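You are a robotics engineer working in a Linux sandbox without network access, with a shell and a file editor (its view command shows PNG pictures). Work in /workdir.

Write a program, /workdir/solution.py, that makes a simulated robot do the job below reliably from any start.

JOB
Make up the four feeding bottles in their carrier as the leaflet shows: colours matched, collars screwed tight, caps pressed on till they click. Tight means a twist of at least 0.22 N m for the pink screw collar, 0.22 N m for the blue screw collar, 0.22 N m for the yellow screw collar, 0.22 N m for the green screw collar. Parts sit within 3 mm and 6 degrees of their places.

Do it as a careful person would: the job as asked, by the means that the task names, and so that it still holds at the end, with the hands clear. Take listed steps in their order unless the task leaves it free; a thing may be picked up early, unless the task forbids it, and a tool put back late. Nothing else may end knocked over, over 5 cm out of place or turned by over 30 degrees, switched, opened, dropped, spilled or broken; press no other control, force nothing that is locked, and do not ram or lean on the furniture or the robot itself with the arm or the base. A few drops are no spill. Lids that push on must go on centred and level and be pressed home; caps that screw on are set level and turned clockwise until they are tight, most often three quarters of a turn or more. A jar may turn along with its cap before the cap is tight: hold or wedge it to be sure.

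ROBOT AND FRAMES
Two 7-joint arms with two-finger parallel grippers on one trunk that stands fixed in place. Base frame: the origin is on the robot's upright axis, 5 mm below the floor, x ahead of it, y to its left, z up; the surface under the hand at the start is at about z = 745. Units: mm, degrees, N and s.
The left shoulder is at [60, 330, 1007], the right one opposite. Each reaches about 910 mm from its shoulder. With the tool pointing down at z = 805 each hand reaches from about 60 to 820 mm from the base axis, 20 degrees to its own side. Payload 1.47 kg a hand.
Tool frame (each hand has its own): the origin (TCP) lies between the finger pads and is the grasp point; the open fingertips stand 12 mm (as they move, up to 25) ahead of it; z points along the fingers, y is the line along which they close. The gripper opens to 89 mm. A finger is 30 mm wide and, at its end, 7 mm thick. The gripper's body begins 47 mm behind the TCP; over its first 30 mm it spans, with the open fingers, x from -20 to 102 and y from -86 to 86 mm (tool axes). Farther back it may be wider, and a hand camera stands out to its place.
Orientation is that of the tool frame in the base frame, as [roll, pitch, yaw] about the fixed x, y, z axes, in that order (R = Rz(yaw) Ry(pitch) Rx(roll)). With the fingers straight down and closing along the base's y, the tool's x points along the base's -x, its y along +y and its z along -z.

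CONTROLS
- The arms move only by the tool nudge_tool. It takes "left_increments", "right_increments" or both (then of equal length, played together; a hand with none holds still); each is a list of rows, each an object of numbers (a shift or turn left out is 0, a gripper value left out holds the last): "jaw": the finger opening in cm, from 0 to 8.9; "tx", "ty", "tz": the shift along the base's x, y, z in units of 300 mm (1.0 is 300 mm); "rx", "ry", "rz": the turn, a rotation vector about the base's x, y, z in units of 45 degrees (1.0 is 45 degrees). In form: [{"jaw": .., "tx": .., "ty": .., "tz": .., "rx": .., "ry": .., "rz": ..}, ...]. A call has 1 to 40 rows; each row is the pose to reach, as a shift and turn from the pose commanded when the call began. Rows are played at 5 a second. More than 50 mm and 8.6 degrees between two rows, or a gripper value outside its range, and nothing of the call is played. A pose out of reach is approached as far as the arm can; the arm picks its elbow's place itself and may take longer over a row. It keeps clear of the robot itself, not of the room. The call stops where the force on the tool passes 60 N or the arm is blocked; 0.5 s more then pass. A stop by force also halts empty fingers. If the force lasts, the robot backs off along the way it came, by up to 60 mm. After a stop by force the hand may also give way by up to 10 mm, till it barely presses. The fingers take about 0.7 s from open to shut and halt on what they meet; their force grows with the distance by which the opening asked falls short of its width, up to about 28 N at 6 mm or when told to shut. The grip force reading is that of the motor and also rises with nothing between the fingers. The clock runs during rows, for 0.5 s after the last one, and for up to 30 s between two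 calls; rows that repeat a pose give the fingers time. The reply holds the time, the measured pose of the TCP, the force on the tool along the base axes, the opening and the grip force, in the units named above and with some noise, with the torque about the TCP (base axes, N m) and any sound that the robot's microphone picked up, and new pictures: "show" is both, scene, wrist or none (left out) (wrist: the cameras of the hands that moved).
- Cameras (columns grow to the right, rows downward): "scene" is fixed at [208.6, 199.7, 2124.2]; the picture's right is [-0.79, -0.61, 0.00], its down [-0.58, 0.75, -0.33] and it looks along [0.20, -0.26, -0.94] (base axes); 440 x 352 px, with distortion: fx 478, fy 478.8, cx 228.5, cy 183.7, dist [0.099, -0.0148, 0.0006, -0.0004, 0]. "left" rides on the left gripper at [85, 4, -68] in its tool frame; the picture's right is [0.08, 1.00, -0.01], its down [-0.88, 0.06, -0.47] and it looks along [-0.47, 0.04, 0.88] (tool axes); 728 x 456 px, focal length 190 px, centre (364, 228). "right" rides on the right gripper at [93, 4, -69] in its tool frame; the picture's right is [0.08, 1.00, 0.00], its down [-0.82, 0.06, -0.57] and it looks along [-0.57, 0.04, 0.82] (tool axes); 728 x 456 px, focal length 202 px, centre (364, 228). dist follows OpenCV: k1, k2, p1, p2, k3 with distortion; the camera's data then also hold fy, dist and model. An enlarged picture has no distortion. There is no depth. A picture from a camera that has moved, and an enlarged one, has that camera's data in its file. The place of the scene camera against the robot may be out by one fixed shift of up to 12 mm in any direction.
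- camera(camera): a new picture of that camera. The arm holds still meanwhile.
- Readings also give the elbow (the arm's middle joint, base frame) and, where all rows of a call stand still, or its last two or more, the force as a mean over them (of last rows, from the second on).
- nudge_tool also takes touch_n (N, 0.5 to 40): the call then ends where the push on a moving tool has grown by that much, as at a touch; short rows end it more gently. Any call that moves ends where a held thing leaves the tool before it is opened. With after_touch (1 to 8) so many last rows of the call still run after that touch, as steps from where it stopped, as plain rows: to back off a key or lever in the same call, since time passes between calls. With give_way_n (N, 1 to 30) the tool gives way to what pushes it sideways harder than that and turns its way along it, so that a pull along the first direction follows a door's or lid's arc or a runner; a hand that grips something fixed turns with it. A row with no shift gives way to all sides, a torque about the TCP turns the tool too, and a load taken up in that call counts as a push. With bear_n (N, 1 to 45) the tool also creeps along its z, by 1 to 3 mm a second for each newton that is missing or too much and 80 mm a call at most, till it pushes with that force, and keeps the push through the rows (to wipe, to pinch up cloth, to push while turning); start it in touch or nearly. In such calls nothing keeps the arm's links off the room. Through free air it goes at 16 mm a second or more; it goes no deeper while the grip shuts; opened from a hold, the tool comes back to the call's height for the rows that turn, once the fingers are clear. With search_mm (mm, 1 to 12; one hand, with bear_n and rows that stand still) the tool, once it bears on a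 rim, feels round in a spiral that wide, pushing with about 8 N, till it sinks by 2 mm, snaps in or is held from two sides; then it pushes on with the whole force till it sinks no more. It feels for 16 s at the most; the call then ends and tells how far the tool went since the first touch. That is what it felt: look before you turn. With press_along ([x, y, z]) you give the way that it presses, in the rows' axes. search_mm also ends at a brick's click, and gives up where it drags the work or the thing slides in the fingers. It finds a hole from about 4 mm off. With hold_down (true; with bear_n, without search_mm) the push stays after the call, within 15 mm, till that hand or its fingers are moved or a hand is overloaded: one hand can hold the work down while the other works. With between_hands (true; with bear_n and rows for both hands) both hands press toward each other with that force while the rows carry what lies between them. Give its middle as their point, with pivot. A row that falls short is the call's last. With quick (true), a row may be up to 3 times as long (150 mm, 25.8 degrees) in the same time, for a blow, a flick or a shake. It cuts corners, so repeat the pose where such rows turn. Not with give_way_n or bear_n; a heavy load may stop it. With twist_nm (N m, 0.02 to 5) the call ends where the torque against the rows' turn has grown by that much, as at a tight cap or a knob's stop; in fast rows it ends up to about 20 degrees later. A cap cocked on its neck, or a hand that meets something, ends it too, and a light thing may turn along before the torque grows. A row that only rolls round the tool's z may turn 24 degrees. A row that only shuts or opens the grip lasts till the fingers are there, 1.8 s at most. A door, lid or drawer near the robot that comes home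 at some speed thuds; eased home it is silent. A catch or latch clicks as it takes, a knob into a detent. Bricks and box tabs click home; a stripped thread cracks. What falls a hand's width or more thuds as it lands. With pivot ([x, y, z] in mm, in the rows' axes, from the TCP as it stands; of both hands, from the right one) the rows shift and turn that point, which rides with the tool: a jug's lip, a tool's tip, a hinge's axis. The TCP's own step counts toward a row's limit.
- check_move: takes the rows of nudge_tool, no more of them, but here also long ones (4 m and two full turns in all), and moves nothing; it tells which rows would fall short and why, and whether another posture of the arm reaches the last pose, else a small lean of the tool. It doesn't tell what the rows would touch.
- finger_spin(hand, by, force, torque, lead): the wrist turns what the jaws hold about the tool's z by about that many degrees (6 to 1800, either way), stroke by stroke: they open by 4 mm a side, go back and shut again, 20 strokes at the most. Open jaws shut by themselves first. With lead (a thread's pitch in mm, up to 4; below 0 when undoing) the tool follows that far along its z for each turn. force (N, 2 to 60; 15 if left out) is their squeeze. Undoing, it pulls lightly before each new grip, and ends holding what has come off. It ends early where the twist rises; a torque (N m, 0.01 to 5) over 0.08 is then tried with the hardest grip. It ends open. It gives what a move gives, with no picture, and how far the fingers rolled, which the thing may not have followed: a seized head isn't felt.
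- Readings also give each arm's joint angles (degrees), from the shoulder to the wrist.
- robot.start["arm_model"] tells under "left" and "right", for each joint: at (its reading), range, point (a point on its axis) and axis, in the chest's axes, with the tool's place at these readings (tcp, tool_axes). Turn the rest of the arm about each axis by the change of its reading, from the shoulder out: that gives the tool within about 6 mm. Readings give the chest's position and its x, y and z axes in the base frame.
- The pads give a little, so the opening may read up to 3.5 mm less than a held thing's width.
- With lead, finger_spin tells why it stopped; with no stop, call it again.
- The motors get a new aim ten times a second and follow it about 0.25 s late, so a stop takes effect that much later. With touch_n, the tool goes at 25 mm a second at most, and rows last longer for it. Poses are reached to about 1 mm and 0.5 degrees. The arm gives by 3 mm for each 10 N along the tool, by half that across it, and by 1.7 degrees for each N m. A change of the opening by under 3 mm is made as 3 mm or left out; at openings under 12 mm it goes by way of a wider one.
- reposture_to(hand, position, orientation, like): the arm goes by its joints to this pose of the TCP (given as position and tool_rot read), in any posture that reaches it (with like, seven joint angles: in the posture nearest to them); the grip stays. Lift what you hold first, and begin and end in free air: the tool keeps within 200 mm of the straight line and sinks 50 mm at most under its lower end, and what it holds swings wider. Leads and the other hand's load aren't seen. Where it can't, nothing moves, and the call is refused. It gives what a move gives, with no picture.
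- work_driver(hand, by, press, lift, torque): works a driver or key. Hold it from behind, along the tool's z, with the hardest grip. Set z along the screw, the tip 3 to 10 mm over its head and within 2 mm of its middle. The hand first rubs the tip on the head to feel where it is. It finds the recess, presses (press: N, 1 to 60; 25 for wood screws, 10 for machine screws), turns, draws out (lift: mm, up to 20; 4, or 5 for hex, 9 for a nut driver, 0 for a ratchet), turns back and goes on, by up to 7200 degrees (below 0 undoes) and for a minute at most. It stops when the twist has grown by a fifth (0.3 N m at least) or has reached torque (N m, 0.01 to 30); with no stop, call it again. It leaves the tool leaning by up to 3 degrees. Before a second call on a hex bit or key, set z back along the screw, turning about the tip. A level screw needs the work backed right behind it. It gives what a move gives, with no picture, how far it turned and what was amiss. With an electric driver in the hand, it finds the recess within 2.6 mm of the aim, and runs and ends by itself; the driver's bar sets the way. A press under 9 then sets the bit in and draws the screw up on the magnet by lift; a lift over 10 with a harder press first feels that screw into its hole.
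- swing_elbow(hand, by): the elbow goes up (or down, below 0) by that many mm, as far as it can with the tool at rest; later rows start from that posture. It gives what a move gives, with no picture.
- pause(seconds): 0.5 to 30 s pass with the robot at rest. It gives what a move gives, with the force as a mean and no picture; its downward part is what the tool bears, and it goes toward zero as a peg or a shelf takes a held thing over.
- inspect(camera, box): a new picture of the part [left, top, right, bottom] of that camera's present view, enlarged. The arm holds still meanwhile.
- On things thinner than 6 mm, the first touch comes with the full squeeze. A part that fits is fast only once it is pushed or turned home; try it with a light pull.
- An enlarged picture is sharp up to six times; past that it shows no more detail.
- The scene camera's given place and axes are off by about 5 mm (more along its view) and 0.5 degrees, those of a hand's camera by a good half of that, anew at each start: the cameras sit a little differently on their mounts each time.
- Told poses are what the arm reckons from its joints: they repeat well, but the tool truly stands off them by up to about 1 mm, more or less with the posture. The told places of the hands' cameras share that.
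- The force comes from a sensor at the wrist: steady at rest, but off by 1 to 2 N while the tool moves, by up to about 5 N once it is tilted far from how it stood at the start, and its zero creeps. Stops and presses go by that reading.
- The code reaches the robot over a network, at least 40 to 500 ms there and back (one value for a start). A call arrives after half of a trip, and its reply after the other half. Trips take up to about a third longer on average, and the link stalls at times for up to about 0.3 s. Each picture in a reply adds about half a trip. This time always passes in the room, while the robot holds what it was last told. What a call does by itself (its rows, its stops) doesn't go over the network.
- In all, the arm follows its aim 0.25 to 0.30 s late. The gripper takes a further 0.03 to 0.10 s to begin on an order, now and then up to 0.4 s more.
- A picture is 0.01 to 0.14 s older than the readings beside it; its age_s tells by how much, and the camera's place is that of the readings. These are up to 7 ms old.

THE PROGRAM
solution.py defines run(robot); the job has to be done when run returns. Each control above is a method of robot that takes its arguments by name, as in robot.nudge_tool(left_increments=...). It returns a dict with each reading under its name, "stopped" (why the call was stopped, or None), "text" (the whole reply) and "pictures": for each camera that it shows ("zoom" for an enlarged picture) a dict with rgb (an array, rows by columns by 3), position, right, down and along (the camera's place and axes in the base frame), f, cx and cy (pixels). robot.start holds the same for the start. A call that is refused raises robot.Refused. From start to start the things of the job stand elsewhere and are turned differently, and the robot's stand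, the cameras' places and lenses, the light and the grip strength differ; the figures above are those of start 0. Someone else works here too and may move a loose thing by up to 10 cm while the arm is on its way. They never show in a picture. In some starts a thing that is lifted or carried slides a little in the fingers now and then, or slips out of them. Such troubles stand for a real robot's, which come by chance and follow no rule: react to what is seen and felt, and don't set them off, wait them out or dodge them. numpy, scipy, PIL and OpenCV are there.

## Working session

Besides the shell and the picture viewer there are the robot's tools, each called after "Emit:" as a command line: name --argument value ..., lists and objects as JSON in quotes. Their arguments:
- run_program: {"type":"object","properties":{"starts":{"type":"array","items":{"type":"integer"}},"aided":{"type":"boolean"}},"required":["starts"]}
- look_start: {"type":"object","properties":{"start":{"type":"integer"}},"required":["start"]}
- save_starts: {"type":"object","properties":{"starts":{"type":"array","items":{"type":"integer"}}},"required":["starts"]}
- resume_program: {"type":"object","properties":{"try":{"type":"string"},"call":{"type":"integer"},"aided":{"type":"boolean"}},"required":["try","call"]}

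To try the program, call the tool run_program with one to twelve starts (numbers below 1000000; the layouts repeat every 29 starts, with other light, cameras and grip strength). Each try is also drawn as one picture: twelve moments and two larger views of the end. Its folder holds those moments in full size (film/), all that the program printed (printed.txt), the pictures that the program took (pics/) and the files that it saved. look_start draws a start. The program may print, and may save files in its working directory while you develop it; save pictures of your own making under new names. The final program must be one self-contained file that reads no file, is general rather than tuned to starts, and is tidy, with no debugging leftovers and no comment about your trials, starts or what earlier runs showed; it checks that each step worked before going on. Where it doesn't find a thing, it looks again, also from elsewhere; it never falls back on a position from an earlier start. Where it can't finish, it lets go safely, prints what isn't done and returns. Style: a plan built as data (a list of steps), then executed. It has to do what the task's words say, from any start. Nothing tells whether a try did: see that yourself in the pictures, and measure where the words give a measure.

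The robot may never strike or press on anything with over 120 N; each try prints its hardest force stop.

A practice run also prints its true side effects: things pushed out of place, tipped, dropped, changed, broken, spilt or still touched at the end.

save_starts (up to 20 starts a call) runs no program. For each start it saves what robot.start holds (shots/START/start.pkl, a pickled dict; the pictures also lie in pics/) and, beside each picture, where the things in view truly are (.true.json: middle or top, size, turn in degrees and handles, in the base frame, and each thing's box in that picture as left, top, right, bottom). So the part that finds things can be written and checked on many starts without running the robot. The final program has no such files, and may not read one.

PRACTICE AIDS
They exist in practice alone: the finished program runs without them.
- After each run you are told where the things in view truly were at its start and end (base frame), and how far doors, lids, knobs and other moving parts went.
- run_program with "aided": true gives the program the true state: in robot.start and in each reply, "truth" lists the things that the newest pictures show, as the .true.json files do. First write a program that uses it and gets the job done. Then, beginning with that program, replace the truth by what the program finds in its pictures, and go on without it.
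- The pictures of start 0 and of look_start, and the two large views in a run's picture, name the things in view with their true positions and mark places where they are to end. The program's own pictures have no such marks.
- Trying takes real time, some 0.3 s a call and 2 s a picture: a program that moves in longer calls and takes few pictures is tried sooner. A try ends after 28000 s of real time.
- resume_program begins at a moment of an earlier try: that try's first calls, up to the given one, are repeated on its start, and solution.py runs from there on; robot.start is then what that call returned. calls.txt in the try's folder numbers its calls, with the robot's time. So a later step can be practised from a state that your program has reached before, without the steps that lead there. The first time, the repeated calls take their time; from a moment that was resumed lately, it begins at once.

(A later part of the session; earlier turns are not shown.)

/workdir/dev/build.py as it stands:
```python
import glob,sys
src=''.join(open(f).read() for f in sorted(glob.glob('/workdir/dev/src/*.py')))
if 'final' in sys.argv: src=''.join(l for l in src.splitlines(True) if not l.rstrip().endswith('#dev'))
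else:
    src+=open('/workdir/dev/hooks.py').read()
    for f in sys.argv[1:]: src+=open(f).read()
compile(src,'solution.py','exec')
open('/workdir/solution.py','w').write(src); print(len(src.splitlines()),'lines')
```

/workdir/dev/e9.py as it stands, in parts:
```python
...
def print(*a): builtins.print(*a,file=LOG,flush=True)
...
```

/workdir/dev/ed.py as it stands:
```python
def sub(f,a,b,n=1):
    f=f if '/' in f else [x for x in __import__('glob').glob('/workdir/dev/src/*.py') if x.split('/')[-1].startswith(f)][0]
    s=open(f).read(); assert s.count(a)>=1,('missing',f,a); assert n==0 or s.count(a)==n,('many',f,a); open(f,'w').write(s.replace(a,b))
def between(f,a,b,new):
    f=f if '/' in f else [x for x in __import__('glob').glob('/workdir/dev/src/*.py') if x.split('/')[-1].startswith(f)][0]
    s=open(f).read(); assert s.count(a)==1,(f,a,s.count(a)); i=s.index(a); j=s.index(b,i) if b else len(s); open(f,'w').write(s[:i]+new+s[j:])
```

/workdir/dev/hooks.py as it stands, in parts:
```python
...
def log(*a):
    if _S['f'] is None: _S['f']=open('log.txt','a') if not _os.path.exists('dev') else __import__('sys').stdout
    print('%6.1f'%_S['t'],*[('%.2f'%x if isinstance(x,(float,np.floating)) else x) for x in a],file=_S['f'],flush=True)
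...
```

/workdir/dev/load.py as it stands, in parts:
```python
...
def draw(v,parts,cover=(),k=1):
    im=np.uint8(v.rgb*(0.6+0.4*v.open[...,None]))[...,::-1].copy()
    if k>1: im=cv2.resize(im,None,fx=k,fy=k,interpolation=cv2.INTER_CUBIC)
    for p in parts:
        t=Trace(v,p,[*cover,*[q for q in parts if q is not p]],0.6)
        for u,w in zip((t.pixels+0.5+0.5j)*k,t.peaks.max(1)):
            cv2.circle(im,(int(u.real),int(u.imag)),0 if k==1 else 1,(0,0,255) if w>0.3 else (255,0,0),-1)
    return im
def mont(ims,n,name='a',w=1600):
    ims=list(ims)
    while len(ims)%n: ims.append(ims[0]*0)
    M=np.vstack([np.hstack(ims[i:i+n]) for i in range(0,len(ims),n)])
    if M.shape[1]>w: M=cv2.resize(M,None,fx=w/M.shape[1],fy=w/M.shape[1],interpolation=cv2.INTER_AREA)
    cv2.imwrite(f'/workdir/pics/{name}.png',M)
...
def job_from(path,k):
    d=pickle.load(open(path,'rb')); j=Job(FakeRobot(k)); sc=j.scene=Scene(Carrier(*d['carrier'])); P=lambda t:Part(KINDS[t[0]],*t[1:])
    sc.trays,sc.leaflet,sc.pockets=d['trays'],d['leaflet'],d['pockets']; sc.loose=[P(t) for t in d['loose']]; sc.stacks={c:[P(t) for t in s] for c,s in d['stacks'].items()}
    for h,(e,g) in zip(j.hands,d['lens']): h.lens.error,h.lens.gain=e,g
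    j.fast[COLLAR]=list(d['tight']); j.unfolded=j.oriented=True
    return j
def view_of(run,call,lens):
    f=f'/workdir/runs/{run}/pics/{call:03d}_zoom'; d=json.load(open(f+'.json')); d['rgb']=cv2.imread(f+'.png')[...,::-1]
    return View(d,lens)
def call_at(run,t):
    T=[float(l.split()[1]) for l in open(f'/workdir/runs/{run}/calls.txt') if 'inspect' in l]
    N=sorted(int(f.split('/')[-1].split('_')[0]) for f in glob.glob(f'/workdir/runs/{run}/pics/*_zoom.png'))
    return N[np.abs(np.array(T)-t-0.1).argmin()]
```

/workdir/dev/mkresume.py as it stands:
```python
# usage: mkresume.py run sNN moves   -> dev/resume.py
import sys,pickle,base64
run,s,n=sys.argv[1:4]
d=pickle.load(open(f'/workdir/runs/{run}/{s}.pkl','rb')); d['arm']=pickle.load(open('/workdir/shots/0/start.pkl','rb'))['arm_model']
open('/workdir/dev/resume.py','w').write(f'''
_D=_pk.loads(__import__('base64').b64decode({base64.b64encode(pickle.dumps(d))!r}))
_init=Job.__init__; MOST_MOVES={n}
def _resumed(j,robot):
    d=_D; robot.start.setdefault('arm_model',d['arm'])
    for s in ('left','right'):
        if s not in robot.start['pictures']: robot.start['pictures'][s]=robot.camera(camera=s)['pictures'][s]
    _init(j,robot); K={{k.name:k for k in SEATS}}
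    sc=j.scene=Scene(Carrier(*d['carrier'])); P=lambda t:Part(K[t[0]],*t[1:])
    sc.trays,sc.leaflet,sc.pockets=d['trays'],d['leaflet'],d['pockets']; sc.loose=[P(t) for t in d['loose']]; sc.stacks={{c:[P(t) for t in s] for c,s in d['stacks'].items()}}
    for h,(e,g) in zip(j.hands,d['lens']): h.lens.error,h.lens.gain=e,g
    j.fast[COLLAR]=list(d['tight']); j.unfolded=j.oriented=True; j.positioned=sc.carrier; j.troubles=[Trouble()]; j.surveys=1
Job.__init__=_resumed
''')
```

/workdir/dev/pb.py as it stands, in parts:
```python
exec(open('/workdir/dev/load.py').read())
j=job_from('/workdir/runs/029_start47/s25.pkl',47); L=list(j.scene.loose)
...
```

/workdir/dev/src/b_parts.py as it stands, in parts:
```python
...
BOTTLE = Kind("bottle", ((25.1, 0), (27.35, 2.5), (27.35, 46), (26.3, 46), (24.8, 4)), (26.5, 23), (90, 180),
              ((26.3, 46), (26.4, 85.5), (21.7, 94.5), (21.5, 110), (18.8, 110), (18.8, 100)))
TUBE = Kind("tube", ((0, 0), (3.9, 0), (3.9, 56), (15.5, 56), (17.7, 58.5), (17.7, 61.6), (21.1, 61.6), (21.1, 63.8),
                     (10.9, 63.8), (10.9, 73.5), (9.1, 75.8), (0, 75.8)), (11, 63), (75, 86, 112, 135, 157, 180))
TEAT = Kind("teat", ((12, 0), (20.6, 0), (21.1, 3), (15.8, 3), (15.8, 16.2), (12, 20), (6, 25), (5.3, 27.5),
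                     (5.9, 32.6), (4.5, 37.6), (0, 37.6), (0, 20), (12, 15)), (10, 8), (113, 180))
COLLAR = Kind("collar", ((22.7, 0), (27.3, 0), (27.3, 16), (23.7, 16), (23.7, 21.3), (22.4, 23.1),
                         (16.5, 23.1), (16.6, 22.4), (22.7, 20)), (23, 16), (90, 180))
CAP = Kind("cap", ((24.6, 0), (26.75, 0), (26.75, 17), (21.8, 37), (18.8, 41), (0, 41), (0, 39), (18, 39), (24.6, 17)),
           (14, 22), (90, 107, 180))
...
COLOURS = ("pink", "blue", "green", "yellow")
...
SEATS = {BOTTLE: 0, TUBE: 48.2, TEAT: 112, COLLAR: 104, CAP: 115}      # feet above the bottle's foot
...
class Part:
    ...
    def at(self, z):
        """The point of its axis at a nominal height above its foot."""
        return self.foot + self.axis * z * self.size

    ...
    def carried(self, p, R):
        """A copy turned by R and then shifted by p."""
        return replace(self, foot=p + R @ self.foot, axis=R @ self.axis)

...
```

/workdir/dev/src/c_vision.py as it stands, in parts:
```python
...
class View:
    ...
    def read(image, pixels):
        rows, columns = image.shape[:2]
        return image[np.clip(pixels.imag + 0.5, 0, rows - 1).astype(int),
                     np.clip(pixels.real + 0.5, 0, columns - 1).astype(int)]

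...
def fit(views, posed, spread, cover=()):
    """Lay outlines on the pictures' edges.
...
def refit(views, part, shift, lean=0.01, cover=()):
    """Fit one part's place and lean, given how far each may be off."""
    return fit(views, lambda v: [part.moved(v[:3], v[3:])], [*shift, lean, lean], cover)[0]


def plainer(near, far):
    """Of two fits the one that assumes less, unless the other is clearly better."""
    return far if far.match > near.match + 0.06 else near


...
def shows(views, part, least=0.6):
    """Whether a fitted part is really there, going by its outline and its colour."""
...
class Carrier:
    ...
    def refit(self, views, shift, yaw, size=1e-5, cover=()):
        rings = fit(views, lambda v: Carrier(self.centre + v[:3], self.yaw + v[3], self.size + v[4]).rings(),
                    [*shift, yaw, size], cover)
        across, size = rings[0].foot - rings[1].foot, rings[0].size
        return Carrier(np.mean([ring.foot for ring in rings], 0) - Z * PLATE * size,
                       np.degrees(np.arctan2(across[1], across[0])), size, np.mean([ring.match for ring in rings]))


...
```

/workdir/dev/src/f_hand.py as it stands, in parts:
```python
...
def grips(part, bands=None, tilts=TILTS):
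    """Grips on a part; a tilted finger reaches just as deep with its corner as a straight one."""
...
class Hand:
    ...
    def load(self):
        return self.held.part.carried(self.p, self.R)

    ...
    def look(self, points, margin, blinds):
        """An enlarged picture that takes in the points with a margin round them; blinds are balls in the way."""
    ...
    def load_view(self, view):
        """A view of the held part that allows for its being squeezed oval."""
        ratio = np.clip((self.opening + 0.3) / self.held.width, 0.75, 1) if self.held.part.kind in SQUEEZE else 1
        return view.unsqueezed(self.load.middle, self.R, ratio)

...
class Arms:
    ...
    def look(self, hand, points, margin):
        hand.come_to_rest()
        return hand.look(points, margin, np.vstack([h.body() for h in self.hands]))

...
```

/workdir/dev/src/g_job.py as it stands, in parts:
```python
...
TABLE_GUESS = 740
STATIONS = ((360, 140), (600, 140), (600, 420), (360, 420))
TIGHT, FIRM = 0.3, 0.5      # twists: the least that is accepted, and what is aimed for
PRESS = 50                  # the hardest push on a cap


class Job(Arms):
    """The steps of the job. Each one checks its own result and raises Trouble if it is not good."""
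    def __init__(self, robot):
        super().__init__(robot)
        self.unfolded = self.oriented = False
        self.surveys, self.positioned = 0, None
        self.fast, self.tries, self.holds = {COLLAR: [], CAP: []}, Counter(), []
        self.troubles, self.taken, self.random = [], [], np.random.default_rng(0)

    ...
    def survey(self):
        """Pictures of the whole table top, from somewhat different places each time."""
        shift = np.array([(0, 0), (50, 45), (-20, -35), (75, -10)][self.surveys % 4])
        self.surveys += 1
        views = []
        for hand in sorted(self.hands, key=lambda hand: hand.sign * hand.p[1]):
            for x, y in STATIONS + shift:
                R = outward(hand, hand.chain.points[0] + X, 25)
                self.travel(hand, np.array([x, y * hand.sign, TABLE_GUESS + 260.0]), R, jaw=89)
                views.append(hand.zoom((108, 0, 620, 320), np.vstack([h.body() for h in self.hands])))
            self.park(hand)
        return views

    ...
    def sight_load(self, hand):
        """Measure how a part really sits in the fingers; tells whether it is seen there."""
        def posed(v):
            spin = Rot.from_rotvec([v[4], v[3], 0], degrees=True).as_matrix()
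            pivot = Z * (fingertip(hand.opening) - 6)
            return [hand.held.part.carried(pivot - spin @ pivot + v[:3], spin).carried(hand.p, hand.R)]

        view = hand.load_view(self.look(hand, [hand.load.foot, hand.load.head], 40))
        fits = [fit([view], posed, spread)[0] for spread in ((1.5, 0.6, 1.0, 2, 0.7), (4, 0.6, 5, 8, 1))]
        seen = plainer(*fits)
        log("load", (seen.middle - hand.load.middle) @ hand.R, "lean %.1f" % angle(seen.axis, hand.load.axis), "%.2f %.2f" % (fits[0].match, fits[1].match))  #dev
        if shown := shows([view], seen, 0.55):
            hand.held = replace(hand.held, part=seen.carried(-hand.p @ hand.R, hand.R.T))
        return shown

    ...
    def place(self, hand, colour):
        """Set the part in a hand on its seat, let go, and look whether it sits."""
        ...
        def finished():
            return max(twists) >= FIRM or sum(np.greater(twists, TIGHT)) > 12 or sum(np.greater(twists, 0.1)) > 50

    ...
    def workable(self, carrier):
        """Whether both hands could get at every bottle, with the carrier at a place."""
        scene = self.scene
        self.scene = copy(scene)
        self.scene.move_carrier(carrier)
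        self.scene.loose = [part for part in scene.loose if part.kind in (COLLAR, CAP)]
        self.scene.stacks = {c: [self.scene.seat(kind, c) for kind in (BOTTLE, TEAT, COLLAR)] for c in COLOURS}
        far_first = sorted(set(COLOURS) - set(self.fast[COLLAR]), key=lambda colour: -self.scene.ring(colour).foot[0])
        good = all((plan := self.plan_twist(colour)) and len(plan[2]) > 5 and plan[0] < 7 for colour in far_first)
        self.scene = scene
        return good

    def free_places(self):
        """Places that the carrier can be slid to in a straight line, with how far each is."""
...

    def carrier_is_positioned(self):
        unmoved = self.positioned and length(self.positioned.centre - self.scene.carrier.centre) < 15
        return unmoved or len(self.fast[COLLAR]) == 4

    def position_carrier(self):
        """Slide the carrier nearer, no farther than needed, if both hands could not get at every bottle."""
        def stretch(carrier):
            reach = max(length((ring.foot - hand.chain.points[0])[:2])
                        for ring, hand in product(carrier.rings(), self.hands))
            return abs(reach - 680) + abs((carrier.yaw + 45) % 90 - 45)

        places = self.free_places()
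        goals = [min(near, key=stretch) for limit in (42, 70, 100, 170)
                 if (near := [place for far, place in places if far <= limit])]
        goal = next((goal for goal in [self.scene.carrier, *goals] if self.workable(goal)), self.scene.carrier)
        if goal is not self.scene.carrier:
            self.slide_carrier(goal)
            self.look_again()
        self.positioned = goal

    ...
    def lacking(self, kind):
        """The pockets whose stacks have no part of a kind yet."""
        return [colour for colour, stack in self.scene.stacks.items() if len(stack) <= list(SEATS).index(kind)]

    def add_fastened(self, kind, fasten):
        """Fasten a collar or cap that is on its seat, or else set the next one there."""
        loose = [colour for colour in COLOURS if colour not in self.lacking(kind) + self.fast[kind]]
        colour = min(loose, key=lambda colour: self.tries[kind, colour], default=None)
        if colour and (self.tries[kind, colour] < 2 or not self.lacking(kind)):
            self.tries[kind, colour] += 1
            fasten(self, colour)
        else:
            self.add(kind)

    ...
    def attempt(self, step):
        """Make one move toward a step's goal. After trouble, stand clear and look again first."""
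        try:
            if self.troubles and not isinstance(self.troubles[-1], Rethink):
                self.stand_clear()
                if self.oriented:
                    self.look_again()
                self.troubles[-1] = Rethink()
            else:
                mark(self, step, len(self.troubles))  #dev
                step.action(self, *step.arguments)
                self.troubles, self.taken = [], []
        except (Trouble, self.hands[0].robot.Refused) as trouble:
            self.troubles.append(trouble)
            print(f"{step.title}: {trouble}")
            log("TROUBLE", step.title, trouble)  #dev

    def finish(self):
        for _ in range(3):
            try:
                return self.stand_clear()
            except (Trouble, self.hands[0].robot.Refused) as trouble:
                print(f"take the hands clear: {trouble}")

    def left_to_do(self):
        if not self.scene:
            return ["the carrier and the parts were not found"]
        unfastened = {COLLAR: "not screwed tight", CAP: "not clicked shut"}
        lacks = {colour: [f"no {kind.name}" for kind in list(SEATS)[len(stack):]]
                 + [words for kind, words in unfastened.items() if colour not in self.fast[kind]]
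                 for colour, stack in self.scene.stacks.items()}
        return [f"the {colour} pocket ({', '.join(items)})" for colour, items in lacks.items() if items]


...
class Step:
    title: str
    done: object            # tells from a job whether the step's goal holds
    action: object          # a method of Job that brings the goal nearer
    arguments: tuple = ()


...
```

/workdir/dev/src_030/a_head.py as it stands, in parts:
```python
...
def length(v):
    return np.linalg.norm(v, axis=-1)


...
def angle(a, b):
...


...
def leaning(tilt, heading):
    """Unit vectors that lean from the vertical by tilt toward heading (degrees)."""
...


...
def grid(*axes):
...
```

View /workdir/pics/a.png

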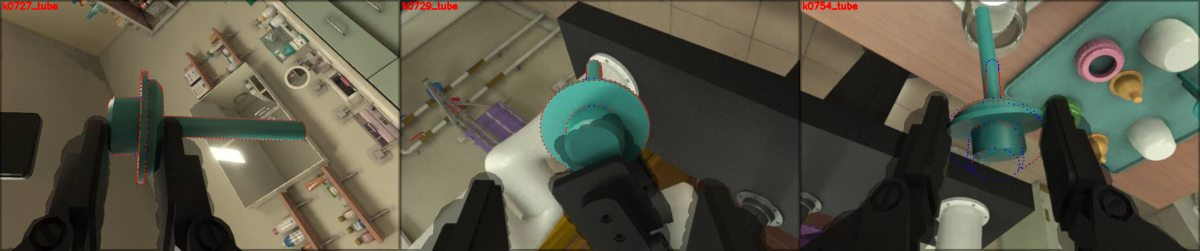

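```bash
cd /workdir && cat > /tmp/e1.py <<'E'
exec(open('dev/ed.py').read())
between('g','''        view = hand.load_view(self.look(hand, [hand.load.foot, hand.load.head], 40))
        fits =''','''        if shown := shows([view], seen, 0.55):''','''        def swung(swing):
            return fit([view], lambda v: posed(v + [0, 0, 0, swing, 0]), (4, 0.6, 5, 8, 1))[0]

        view = hand.load_view(self.look(hand, [hand.load.foot, hand.load.head], 40))
        seen = plainer(fit([view], posed, (1.5, 0.6, 1.0, 2, 0.7))[0], swung(0))
        if seen.match < 0.5:
            rival = max(map(swung, range(-66, 67, 12)), key=lambda part: part.match)
            seen = rival if rival.match > 0.55 else seen
        log("load", (seen.middle - hand.load.middle) @ hand.R, "lean %.1f" % angle(seen.axis, hand.load.axis), seen.match)  #dev
''')
sub('g','''STATIONS = ((360, 140), (600, 140), (600, 420), (360, 420))
''','''SURVEYS = ((360, 600, 140, 420), (350, 650, 185, 465), (340, 580, 105, 385), (400, 675, 130, 410))
''')
sub('g','''        shift = np.array([(0, 0), (50, 45), (-20, -35), (75, -10)][self.surveys % 4])
''','''        near, far, inner, outer = SURVEYS[self.surveys % len(SURVEYS)]
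''')
sub('g','''for x, y in STATIONS + shift:''','''for x, y in (near, inner), (far, inner), (far, outer), (near, outer):''')

# carry on with the other pockets when one cannot be finished
sub('g','''        self.surveys, self.positioned = 0, None
''','''        self.surveys, self.positioned, self.pockets = 0, None, list(COLOURS)
''')
sub('g','''        return [colour for colour, stack in self.scene.stacks.items() if len(stack) <= list(SEATS).index(kind)]
''','''        return [colour for colour in self.pockets if len(self.scene.stacks[colour]) <= list(SEATS).index(kind)]

    def unfastened(self, kind):
        """The pockets whose collar, or cap, is not fast yet."""
        return [colour for colour in self.pockets if colour not in self.fast[kind]]
''')
sub('g','''        loose = [colour for colour in COLOURS if colour not in self.lacking(kind) + self.fast[kind]]''','''        loose = [colour for colour in self.unfastened(kind) if colour not in self.lacking(kind)]''')
sub('g','''sorted(set(COLOURS) - set(self.fast[COLLAR]), key=''','''sorted(self.unfastened(COLLAR), key=''')
between('g','''    def carrier_is_positioned(self):''','''    def position_carrier(self):''','''    def unpositioned(self):
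        """The pockets that still need both hands, unless the carrier is known to stand well for that."""
        unmoved = self.positioned and length(self.positioned.centre - self.scene.carrier.centre) < 15
        return [] if unmoved else self.unfastened(COLLAR)

''')
sub('g','''        unfastened = {COLLAR: "not screwed tight", CAP: "not clicked shut"}''','''        flaws = {COLLAR: "not screwed tight", CAP: "not clicked shut"}''')
sub('g','''in unfastened.items()''','''in flaws.items()''')
sub('g','''            log("TROUBLE", step.title, trouble)  #dev
''','''            log("TROUBLE", step.title, trouble)  #dev
        if len(self.troubles) >= MOST_TROUBLES:
            self.give_up(step.open(self))

    def give_up(self, pockets):
        """Leave some pockets as they are, so that the others can still be finished."""
        self.pockets = [colour for colour in self.pockets if colour not in pockets]
        self.troubles, self.taken = self.troubles[-1:], []
''')
between('g','''    done: object            # tells''',None,'''    open: object            # tells from a job for which pockets the step's goal does not hold yet
    action: object          # a method of Job that brings the goal nearer
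    arguments: tuple = ()


PLAN = [Step("unfold the arms", lambda job: [] if job.unfolded else job.pockets, Job.unfold),
        Step("find the carrier and the parts", lambda job: [] if job.oriented else job.pockets, Job.get_bearings),
        Step("have the carrier within reach", Job.unpositioned, Job.position_carrier),
        Step("stand the bottles in their pockets", lambda job: job.lacking(BOTTLE), Job.add, (BOTTLE,)),
        Step("put in the vent tubes", lambda job: job.lacking(TUBE), Job.add, (TUBE,)),
        Step("put on the teats", lambda job: job.lacking(TEAT), Job.add, (TEAT,)),
        Step("screw on the collars", lambda job: job.unfastened(COLLAR), Job.add_fastened, (COLLAR, Job.screw)),
        Step("press on the caps", lambda job: job.unfastened(CAP), Job.add_fastened, (CAP, Job.press))]


def run(robot):
    job = Job(robot)
    for _ in range(MOST_MOVES):
        step = next((step for step in PLAN if step.open(job)), None)
        if not step:
            break
        job.attempt(step)
    job.finish()
    print("\\n".join(f"Not done: {item}" for item in job.left_to_do()) or "All four bottles are made up.")
''')
sub('g','''PRESS = 50                  # the hardest push on a cap
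''','''PRESS = 50                  # the hardest push on a cap
MOST_MOVES = 100
MOST_TROUBLES = 7           # failures in a row after which a pocket is given up
''')
E
python3 /tmp/e1.py && python3 dev/build.py && grep -n "STATIONS\|\.done(\|carrier_is_positioned\|MOST_" dev/*.py dev/src/*.py | grep -v good_ | cut -c1-150; sed -n '/def position_carrier/,/def slide_carrier/p' dev/src/g_job.py; grep -n "STEP" runs/031_start58/log.txt | awk '$2>660 && $2<700'; awk '$2>686 && $2<692' runs/031_start58/calls.txt
```

```text
2064 lines
dev/dry.py:70:    while (st:=next((s for s in PLAN if not s.done(j)),None)) and len(j.troubles)<2: j.attempt(st)
dev/mkresume.py:7:_init=Job.__init__; MOST_MOVES={n}
dev/resume.py:3:_init=Job.__init__; MOST_MOVES=9
dev/src/g_job.py:8:MOST_MOVES = 100
dev/src/g_job.py:9:MOST_TROUBLES = 7           # failures in a row after which a pocket is given up
dev/src/g_job.py:716:        if len(self.troubles) >= MOST_TROUBLES:
dev/src/g_job.py:761:    for _ in range(MOST_MOVES):
    def position_carrier(self):
        """Slide the carrier nearer, no farther than needed, if both hands could not get at every bottle."""
        def stretch(carrier):
            reach = max(length((ring.foot - hand.chain.points[0])[:2])
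                        for ring, hand in product(carrier.rings(), self.hands))
            return abs(reach - 680) + abs((carrier.yaw + 45) % 90 - 45)

        places = self.free_places()
        goals = [min(near, key=stretch) for limit in (42, 70, 100, 170)
                 if (near := [place for far, place in places if far <= limit])]
        goal = next((goal for goal in [self.scene.carrier, *goals] if self.workable(goal)), self.scene.carrier)
        if goal is not self.scene.carrier:
            self.slide_carrier(goal)
            self.look_again()
        self.positioned = goal

    def slide_carrier(self, goal):
163: 671.1 STEP 9 put in the vent tubes 0 cpu 175
168: 689.0 STEP 10 put in the vent tubes 1 cpu 180
254 687.5 s pause
255 689.0 s pause
256 689.6 s inspect
```

```bash
cd /workdir && cat > /tmp/e1.py <<'E'
exec(open('dev/ed.py').read())
sub('g','''        """Slide the carrier nearer, no farther than needed, if both hands could not get at every bottle."""
''','''        """Slide the carrier nearer, no farther than needed, if both hands could not get at every bottle.

        If it will not slide, the work goes on where it stands.
        """
''')
sub('g','''        places = self.free_places()
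''','''        places = self.free_places() if len(self.troubles) < 4 else []
''')
sub('dev/dry.py','if not s.done(j))','if s.open(j))')
E
python3 /tmp/e1.py && python3 dev/mkresume.py 031_start58 s10 3 && python3 dev/build.py dev/resume.py
```

```text
2080 lines
```

Emit:
resume_program --try "031_start58" --call 256

```text
start 58: the program ran to its end; ended at 924 s after 86 calls; force stops 0; side effects: none; picture: runs/032_start58/film.png
truly, at the start (base frame, mm): bottle carrier middle [597.0, -92.0, 764.0], turned -107.0 degrees; pink feeding bottle middle [685.0, 91.0, 808.0], turned 176.0 degrees; vent tube middle [678.0, 184.0, 790.0], turned -57.0 degrees; latex teat middle [547.0, 180.0, 770.0], turned 160.0 degrees; blue feeding bottle middle [642.0, -289.0, 808.0], turned -137.0 degrees; vent tube middle [628.0, 132.0, 790.0], turned -80.0 degrees; latex teat middle [468.0, 119.0, 770.0], turned -125.0 degrees; yellow feeding bottle middle [686.0, 255.0, 808.0], turned 19.0 degrees; vent tube middle [657.0, -409.0, 764.0], turned -23.0 degrees; latex teat middle [519.0, -357.0, 770.0], turned 152.0 degrees; green feeding bottle middle [631.0, -509.0, 808.0], turned 166.0 degrees; vent tube middle [569.0, -410.0, 790.0], turned 117.0 degrees; latex teat middle [403.0, -407.0, 770.0], turned -157.0 degrees; pink screw collar middle [529.0, -291.0, 762.0], turned -56.0 degrees; teat cap middle [616.0, 210.0, 771.0], turned -95.0 degrees; blue screw collar middle [531.0, 276.0, 762.0], turned 90.0 degrees
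truly, at the end (base frame, mm): bottle carrier middle [597.0, -93.0, 764.0], turned -107.0 degrees; pink feeding bottle middle [658.0, -60.0, 815.0], turned 120.0 degrees; vent tube middle [536.0, -124.0, 848.0], turned -113.0 degrees; latex teat middle [547.0, 180.0, 770.0], turned 160.0 degrees; blue feeding bottle middle [629.0, -154.0, 815.0], turned -117.0 degrees; vent tube middle [628.0, 132.0, 790.0], turned -80.0 degrees; latex teat middle [468.0, 119.0, 770.0], turned -125.0 degrees; yellow feeding bottle middle [565.0, -31.0, 815.0], turned -10.0 degrees; vent tube middle [658.0, -60.0, 848.0], turned 113.0 degrees; latex teat middle [519.0, -356.0, 770.0], turned 152.0 degrees; green feeding bottle middle [536.0, -124.0, 815.0], turned -159.0 degrees; vent tube middle [630.0, -153.0, 848.0], turned 147.0 degrees; latex teat middle [403.0, -407.0, 770.0], turned -157.0 degrees; pink screw collar middle [529.0, -291.0, 762.0], turned -56.0 degrees; teat cap middle [616.0, 210.0, 771.0], turned -95.0 degrees; blue screw collar middle [531.0, 276.0, 762.0], turned 90.0 degrees
Not done: the pink pocket (no teat, no collar, no cap, not screwed tight, not clicked shut)
Not done: the blue pocket (no teat, no collar, no cap, not screwed tight, not clicked shut)
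Not done: the green pocket (no teat, no collar, no cap, not screwed tight, not clicked shut)
Not done: the yellow pocket (no tube, no teat, no collar, no cap, not screwed tight, not clicked shut)
```

```bash
cd /workdir && d=$(ls -d runs/* | tail -1); echo $d; grep -v "snug\|stroke\|unsteady\|stock c\|stock te\|sag\|swung\|carrier\|short" $d/log.txt | cut -c1-170 | head -50
```

```text
runs/032_start58
 689.6    told left ['4.92 times; it has an f, cx and cy of its own']
 689.6    told right ['4.92 times; it has an f, cx and cy of its own']
 761.0 shows teat latex [658.  -59.3 872.7] tilt 2.4 match 0.34 colour 0.00
 761.0 shows tube teal [ 629.7 -153.5  807.1] tilt 0.3 match 0.24 colour 0.04
 761.0 shows tube teal [ 535.4 -123.9  806.7] tilt 0.2 match 0.13 colour 0.00
 761.0 shows tube teal [565.  -29.8 808.7] tilt 0.3 match 0.21 colour 0.00
 761.0 stock tube teal [626.9 133.3 790.7] tilt 1 match 0.64
 761.0 stock tube teal [ 568.9 -409.2  790.7] tilt 1 match 0.54
 761.0 stock tube teal [671.8 189.2 765.4] tilt 76 match 0.51
 761.0 missing []
 761.0 STEP 0 put in the vent tubes 1 cpu 35
 761.0 choice 7.48 [681.7 151.3 755.6] 75.96 left 90.00 21.13 170 0.94 green
 803.8 shows tube teal [682.8 151.5 754.3] tilt 74.6 match 0.80 colour 0.71
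 811.0 grasp tube width 21.1 opening 21.1 force 28.1
 813.3 handover [ 462.5  -29.2 1067.9] [ 0.7  0.  -0.7] [ 488.3  -39.2 1051.2] [-0.4  0.9 -0.3] [ 53.1  -5.9  -0.  119.3 -48.5  50.1 -67.6] [  6.8  15.9   1.6 103.4  64.1
 832.0 load [ 0.2 -0.3 -0.9] lean 1.2 0.74
 832.0 shows tube teal [ 454.1   31.3 1023.2] tilt 70.7 match 0.74 colour 0.69
 834.4 shows tube teal [ 454.5   31.5 1023.9] tilt 71.0 match 0.78 colour 0.93
 842.2 grasp tube width 45.0 opening 44.8 force 27.9
 860.4 load [-0.3  0.4 -0.1] lean 0.2 0.69
 860.4 shows tube teal [ 536.  -125.1  907.7] tilt 0.5 match 0.69 colour 0.93
 862.8 shows bottle green [ 535.3 -123.6  756.1] tilt 0.0 match 0.53 colour 0.35
 870.7 placed tube left 0.2 [0.7 0.3 0.2] [-0.6 -0.4  3.1]
 877.5 top tube green [ 0.4 -0.1  0.1] tilt 0.2
 877.5 shows tube teal [ 535.6 -123.6  807.6] tilt 0.2 match 0.76 colour 0.93
 877.5 STEP 1 put in the vent tubes 0 cpu 46
 877.5 choice 0.06 [ 569.3 -409.2  750.2] 0.55 right 0.00 23.26 170 0.03 blue
 887.0 shows tube teal [ 568.8 -409.6  749.9] tilt 0.4 match 0.71 colour 0.95
 893.6 grasp tube width 23.3 opening 23.3 force 27.9
 900.8 load [-0.4  0.2 -0.1] lean 0.1 0.79
 900.8 shows tube teal [ 628.7 -154.   907.8] tilt 0.1 match 0.79 colour 0.94
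 903.1 shows bottle blue [ 628.9 -153.4  756.1] tilt 0.0 match 0.52 colour 0.42
 911.6 placed tube left -0.1 [-0.  -0.3 -0.1] [-0.2 -0.2  0.2]
 918.5 top tube blue [0.4 0.1 0.1] tilt 0.2
 918.5 shows tube teal [ 629.2 -153.3  807.6] tilt 0.2 match 0.72 colour 0.93
```

```bash
cd /workdir && awk '$2>750 && $2<756' runs/031_start58/calls.txt; python3 dev/mkresume.py 031_start58 s10 0 && cat >> dev/resume.py <<'E'
def run(robot):
    j=Job(robot); j.troubles=[]; h=j.hands[1]
    j.scene.loose=[p for p in j.scene.loose if not p.fallen]
    h.held=min([g for g in grips(Part(TUBE,0*Z,Z,j.scene.size,'teal')) if g.width>40],key=lambda g:length(g.part.carried(h.p,h.R).foot-[528.5,-126.5,909.6])+g.part.carried(h.p,h.R).tilt)
    try: j.place(h,'green')
    except Trouble as t: print(t)
    j.finish()
E
python3 dev/build.py dev/resume.py
```

```text
279 752.6 s nudge_tool
280 754.1 s pause
281 754.6 s inspect
2087 lines
```

Emit:
resume_program --try "031_start58" --call 280

```text
start 58: the program ran to its end; ended at 789 s after 13 calls; force stops 0; side effects: none; picture: runs/033_start58/film.png
truly, at the start (base frame, mm): bottle carrier middle [597.0, -92.0, 764.0], turned -107.0 degrees; pink feeding bottle middle [685.0, 91.0, 808.0], turned 176.0 degrees; vent tube middle [678.0, 184.0, 790.0], turned -57.0 degrees; latex teat middle [547.0, 180.0, 770.0], turned 160.0 degrees; blue feeding bottle middle [642.0, -289.0, 808.0], turned -137.0 degrees; vent tube middle [628.0, 132.0, 790.0], turned -80.0 degrees; latex teat middle [468.0, 119.0, 770.0], turned -125.0 degrees; yellow feeding bottle middle [686.0, 255.0, 808.0], turned 19.0 degrees; vent tube middle [657.0, -409.0, 764.0], turned -23.0 degrees; latex teat middle [519.0, -357.0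, 770.0], turned 152.0 degrees; green feeding bottle middle [631.0, -509.0, 808.0], turned 166.0 degrees; vent tube middle [569.0, -410.0, 790.0], turned 117.0 degrees; latex teat middle [403.0, -407.0, 770.0], turned -157.0 degrees; pink screw collar middle [529.0, -291.0, 762.0], turned -56.0 degrees; teat cap middle [616.0, 210.0, 771.0], turned -95.0 degrees; blue screw collar middle [531.0, 276.0, 762.0], turned 90.0 degrees
truly, at the end (base frame, mm): bottle carrier middle [597.0, -93.0, 764.0], turned -107.0 degrees; pink feeding bottle middle [658.0, -60.0, 815.0], turned 120.0 degrees; vent tube middle [544.0, -464.0, 765.0], turned -104.0 degrees; latex teat middle [547.0, 180.0, 770.0], turned 160.0 degrees; blue feeding bottle middle [629.0, -154.0, 815.0], turned -117.0 degrees; vent tube middle [628.0, 132.0, 790.0], turned -80.0 degrees; latex teat middle [468.0, 119.0, 770.0], turned -125.0 degrees; yellow feeding bottle middle [565.0, -31.0, 815.0], turned -10.0 degrees; vent tube middle [658.0, -60.0, 848.0], turned 113.0 degrees; latex teat middle [519.0, -356.0, 770.0], turned 152.0 degrees; green feeding bottle middle [535.0, -124.0, 815.0], turned -159.0 degrees; vent tube middle [569.0, -410.0, 790.0], turned 117.0 degrees; latex teat middle [403.0, -407.0, 770.0], turned -157.0 degrees; pink screw collar middle [529.0, -291.0, 762.0], turned -56.0 degrees; teat cap middle [615.0, 210.0, 771.0], turned -95.0 degrees; blue screw collar middle [531.0, 276.0, 762.0], turned 90.0 degrees
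the tube is not seen in the fingers
```

```bash
cd /workdir && d=$(ls -d runs/* | tail -1); echo $d; grep -v "sag\|swung\|carrier\|short" $d/log.txt | cut -c1-170 | head -30
```

```text
runs/033_start58
 759.4 load [-2.2 -1.2  2.8] lean 3.9 0.25
 759.4 shows tube teal [ 529.9 -125.7  904.4] tilt 3.6 match 0.25 colour 0.78
```

```bash
cd /workdir && ls runs/033_start58 runs/033_start58/pics; cat > /tmp/t.py <<'E'
exec(open('/workdir/dev/load.py').read())
j=job_from('/workdir/runs/031_start58/s10.pkl',58); h=j.hands[1]
v=view_of('031_start58',call_at('031_start58',754.1),h.lens)
p=Part(TUBE,np.array([529.,-126,907]),Z,j.scene.size,'teal'); c=p.at(62.7); res=[]
for t,hd in grid(range(15,100,15),range(0,360,20)):
    a=leaning(t,hd); res.append(refit([v],replace(p,axis=a,foot=c-a*62.7*p.size),(4,4,4),8))
res.sort(key=lambda r:-r.match)
for r in res[:4]: print(r.match,r.tilt,r.axis,r.at(62.7)-c)
print(v.eye-c)
mont([draw(v,[res[0]],k=2)],1)
E
python3 /tmp/t.py
```

```text
runs/033_start58:
calls.txt
film
film.png
k0759_tube.jpg
log.txt
pics
printed.txt
solution.py

runs/033_start58/pics:
325_left.json
325_left.png
326_right.json
326_right.png
329_zoom.json
329_zoom.png
0.7821947737828921 30.836193188023113 [-0.36 -0.37  0.86] [ 6.31  0.69 -1.24]
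0.782048844517756 30.797872982647412 [-0.36 -0.37  0.86] [ 6.26  0.67 -1.29]
0.7810480983938288 30.79466123521461 [-0.36 -0.37  0.86] [ 6.22  0.64 -1.35]
0.7784909433965641 30.9297816832777 [-0.36 -0.37  0.86] [ 6.56  0.85 -0.96]
[77.09 45.4  81.88]
```

View /workdir/pics/a.png

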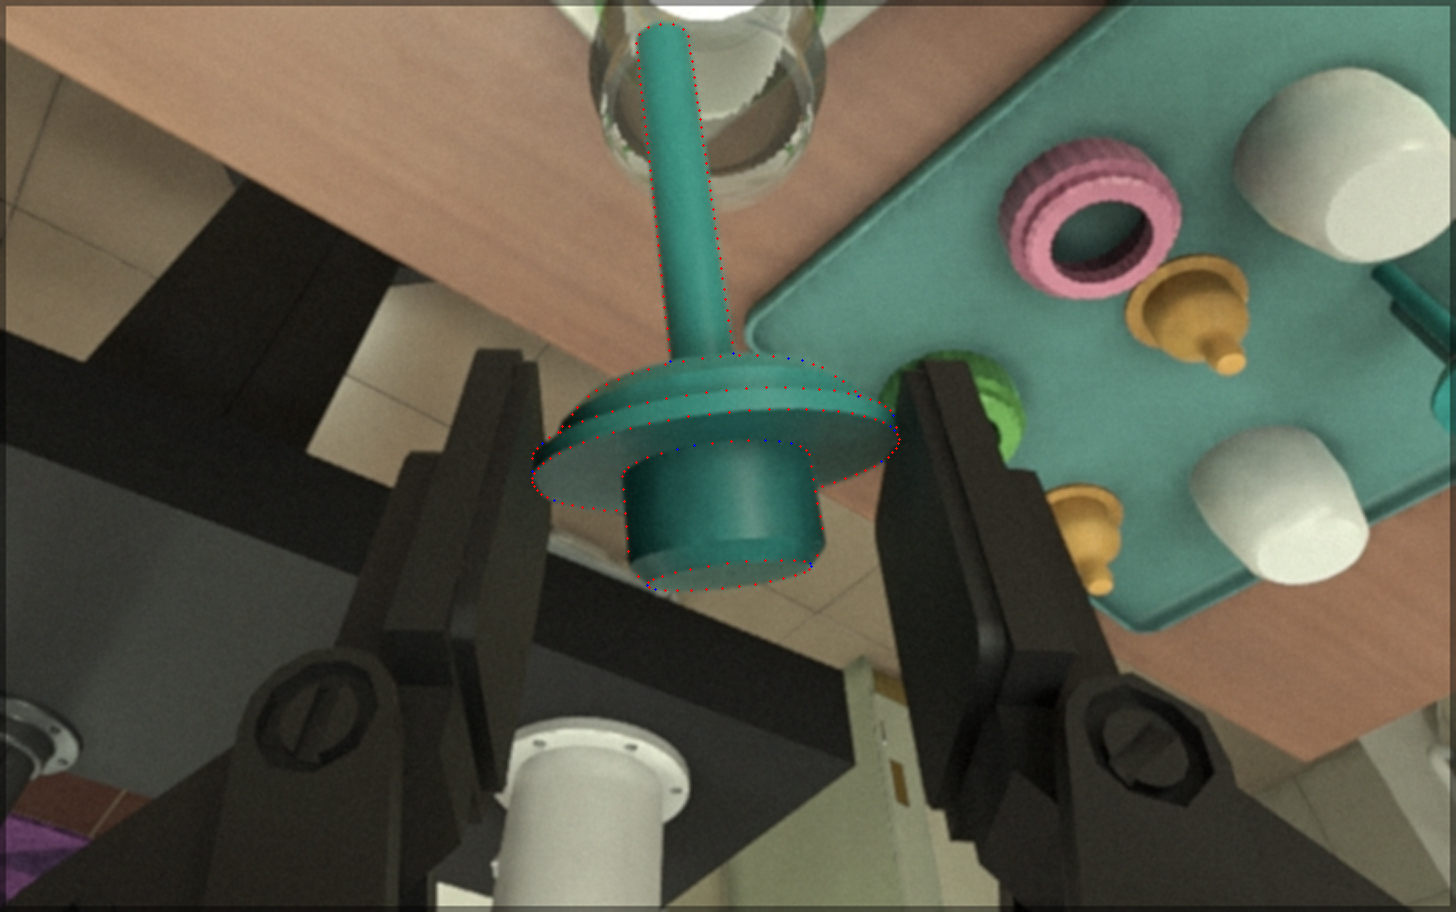

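```bash
cd /workdir && cat > /tmp/e1.py <<'E'
exec(open('dev/ed.py').read())
between('g','''        def swung(swing):''','''            seen = rival if rival.match > 0.55''','''        def fitted(spread, swing=0):
            return fit([view], lambda v: posed(v + [0, 0, 0, swing, 0]), spread)[0]

        view = hand.load_view(self.look(hand, [hand.load.foot, hand.load.head], 40))
        seen = plainer(fitted((1.5, 0.6, 1.0, 2, 0.7)), fitted((4, 0.6, 5, 8, 1)))
        if seen.match < 0.5:
            rival = max((fitted((5, 1, 5, 8, 6), swing) for swing in range(-66, 67, 12)), key=lambda part: part.match)
''')
E
python3 /tmp/e1.py && python3 dev/build.py dev/resume.py
```

```text
2087 lines
```

Emit:
resume_program --try "031_start58" --call 280

```text
start 58: the program ran to its end; ended at 793 s after 21 calls; force stops 0; side effects: none; picture: runs/034_start58/film.png
truly, at the start (base frame, mm): bottle carrier middle [597.0, -92.0, 764.0], turned -107.0 degrees; pink feeding bottle middle [685.0, 91.0, 808.0], turned 176.0 degrees; vent tube middle [678.0, 184.0, 790.0], turned -57.0 degrees; latex teat middle [547.0, 180.0, 770.0], turned 160.0 degrees; blue feeding bottle middle [642.0, -289.0, 808.0], turned -137.0 degrees; vent tube middle [628.0, 132.0, 790.0], turned -80.0 degrees; latex teat middle [468.0, 119.0, 770.0], turned -125.0 degrees; yellow feeding bottle middle [686.0, 255.0, 808.0], turned 19.0 degrees; vent tube middle [657.0, -409.0, 764.0], turned -23.0 degrees; latex teat middle [519.0, -357.0, 770.0], turned 152.0 degrees; green feeding bottle middle [631.0, -509.0, 808.0], turned 166.0 degrees; vent tube middle [569.0, -410.0, 790.0], turned 117.0 degrees; latex teat middle [403.0, -407.0, 770.0], turned -157.0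 degrees; pink screw collar middle [529.0, -291.0, 762.0], turned -56.0 degrees; teat cap middle [616.0, 210.0, 771.0], turned -95.0 degrees; blue screw collar middle [531.0, 276.0, 762.0], turned 90.0 degrees
truly, at the end (base frame, mm): bottle carrier middle [597.0, -93.0, 764.0], turned -107.0 degrees; pink feeding bottle middle [658.0, -60.0, 815.0], turned 120.0 degrees; vent tube middle [537.0, -125.0, 848.0], turned -74.0 degrees; latex teat middle [547.0, 180.0, 770.0], turned 160.0 degrees; blue feeding bottle middle [629.0, -154.0, 815.0], turned -117.0 degrees; vent tube middle [628.0, 132.0, 790.0], turned -80.0 degrees; latex teat middle [468.0, 119.0, 770.0], turned -125.0 degrees; yellow feeding bottle middle [565.0, -31.0, 815.0], turned -10.0 degrees; vent tube middle [658.0, -60.0, 848.0], turned 113.0 degrees; latex teat middle [519.0, -356.0, 770.0], turned 152.0 degrees; green feeding bottle middle [536.0, -125.0, 815.0], turned -159.0 degrees; vent tube middle [569.0, -410.0, 790.0], turned 117.0 degrees; latex teat middle [403.0, -407.0, 770.0], turned -157.0 degrees; pink screw collar middle [529.0, -291.0, 762.0], turned -56.0 degrees; teat cap middle [615.0, 210.0, 771.0], turned -95.0 degrees; blue screw collar middle [531.0, 276.0, 762.0], turned 90.0 degrees
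```

```bash
cd /workdir && d=$(ls -d runs/* | tail -1); echo $d; grep -v "sag\|swung\|carrier\|short" $d/log.txt | cut -c1-170 | head -30; python3 dev/build.py
```

```text
runs/034_start58
 759.4 load [14.1 -3.1 -2.4] lean 30.8 0.85
 759.4 shows tube teal [ 564.7 -106.6  915.4] tilt 30.8 match 0.85 colour 0.85
 762.0 shows bottle green [ 535.2 -123.6  756.1] tilt 0.0 match 0.51 colour 0.22
 768.2 load [-0.1  0.3  0.4] lean 0.1 0.74
 768.2 shows tube teal [ 536.1 -124.5  906.6] tilt 0.5 match 0.74 colour 0.81
 770.5 shows bottle green [ 535.2 -123.4  756.1] tilt 0.0 match 0.52 colour 0.38
 778.3 placed tube left -0.7 [-0.3 -0.5 -0.7] [-0.5  0.7  0.2]
 785.5 top tube green [ 1.2 -1.1  0.2] tilt 0.5
 785.5 shows tube teal [ 536.2 -124.2  807.7] tilt 0.5 match 0.65 colour 0.93
2067 lines
```

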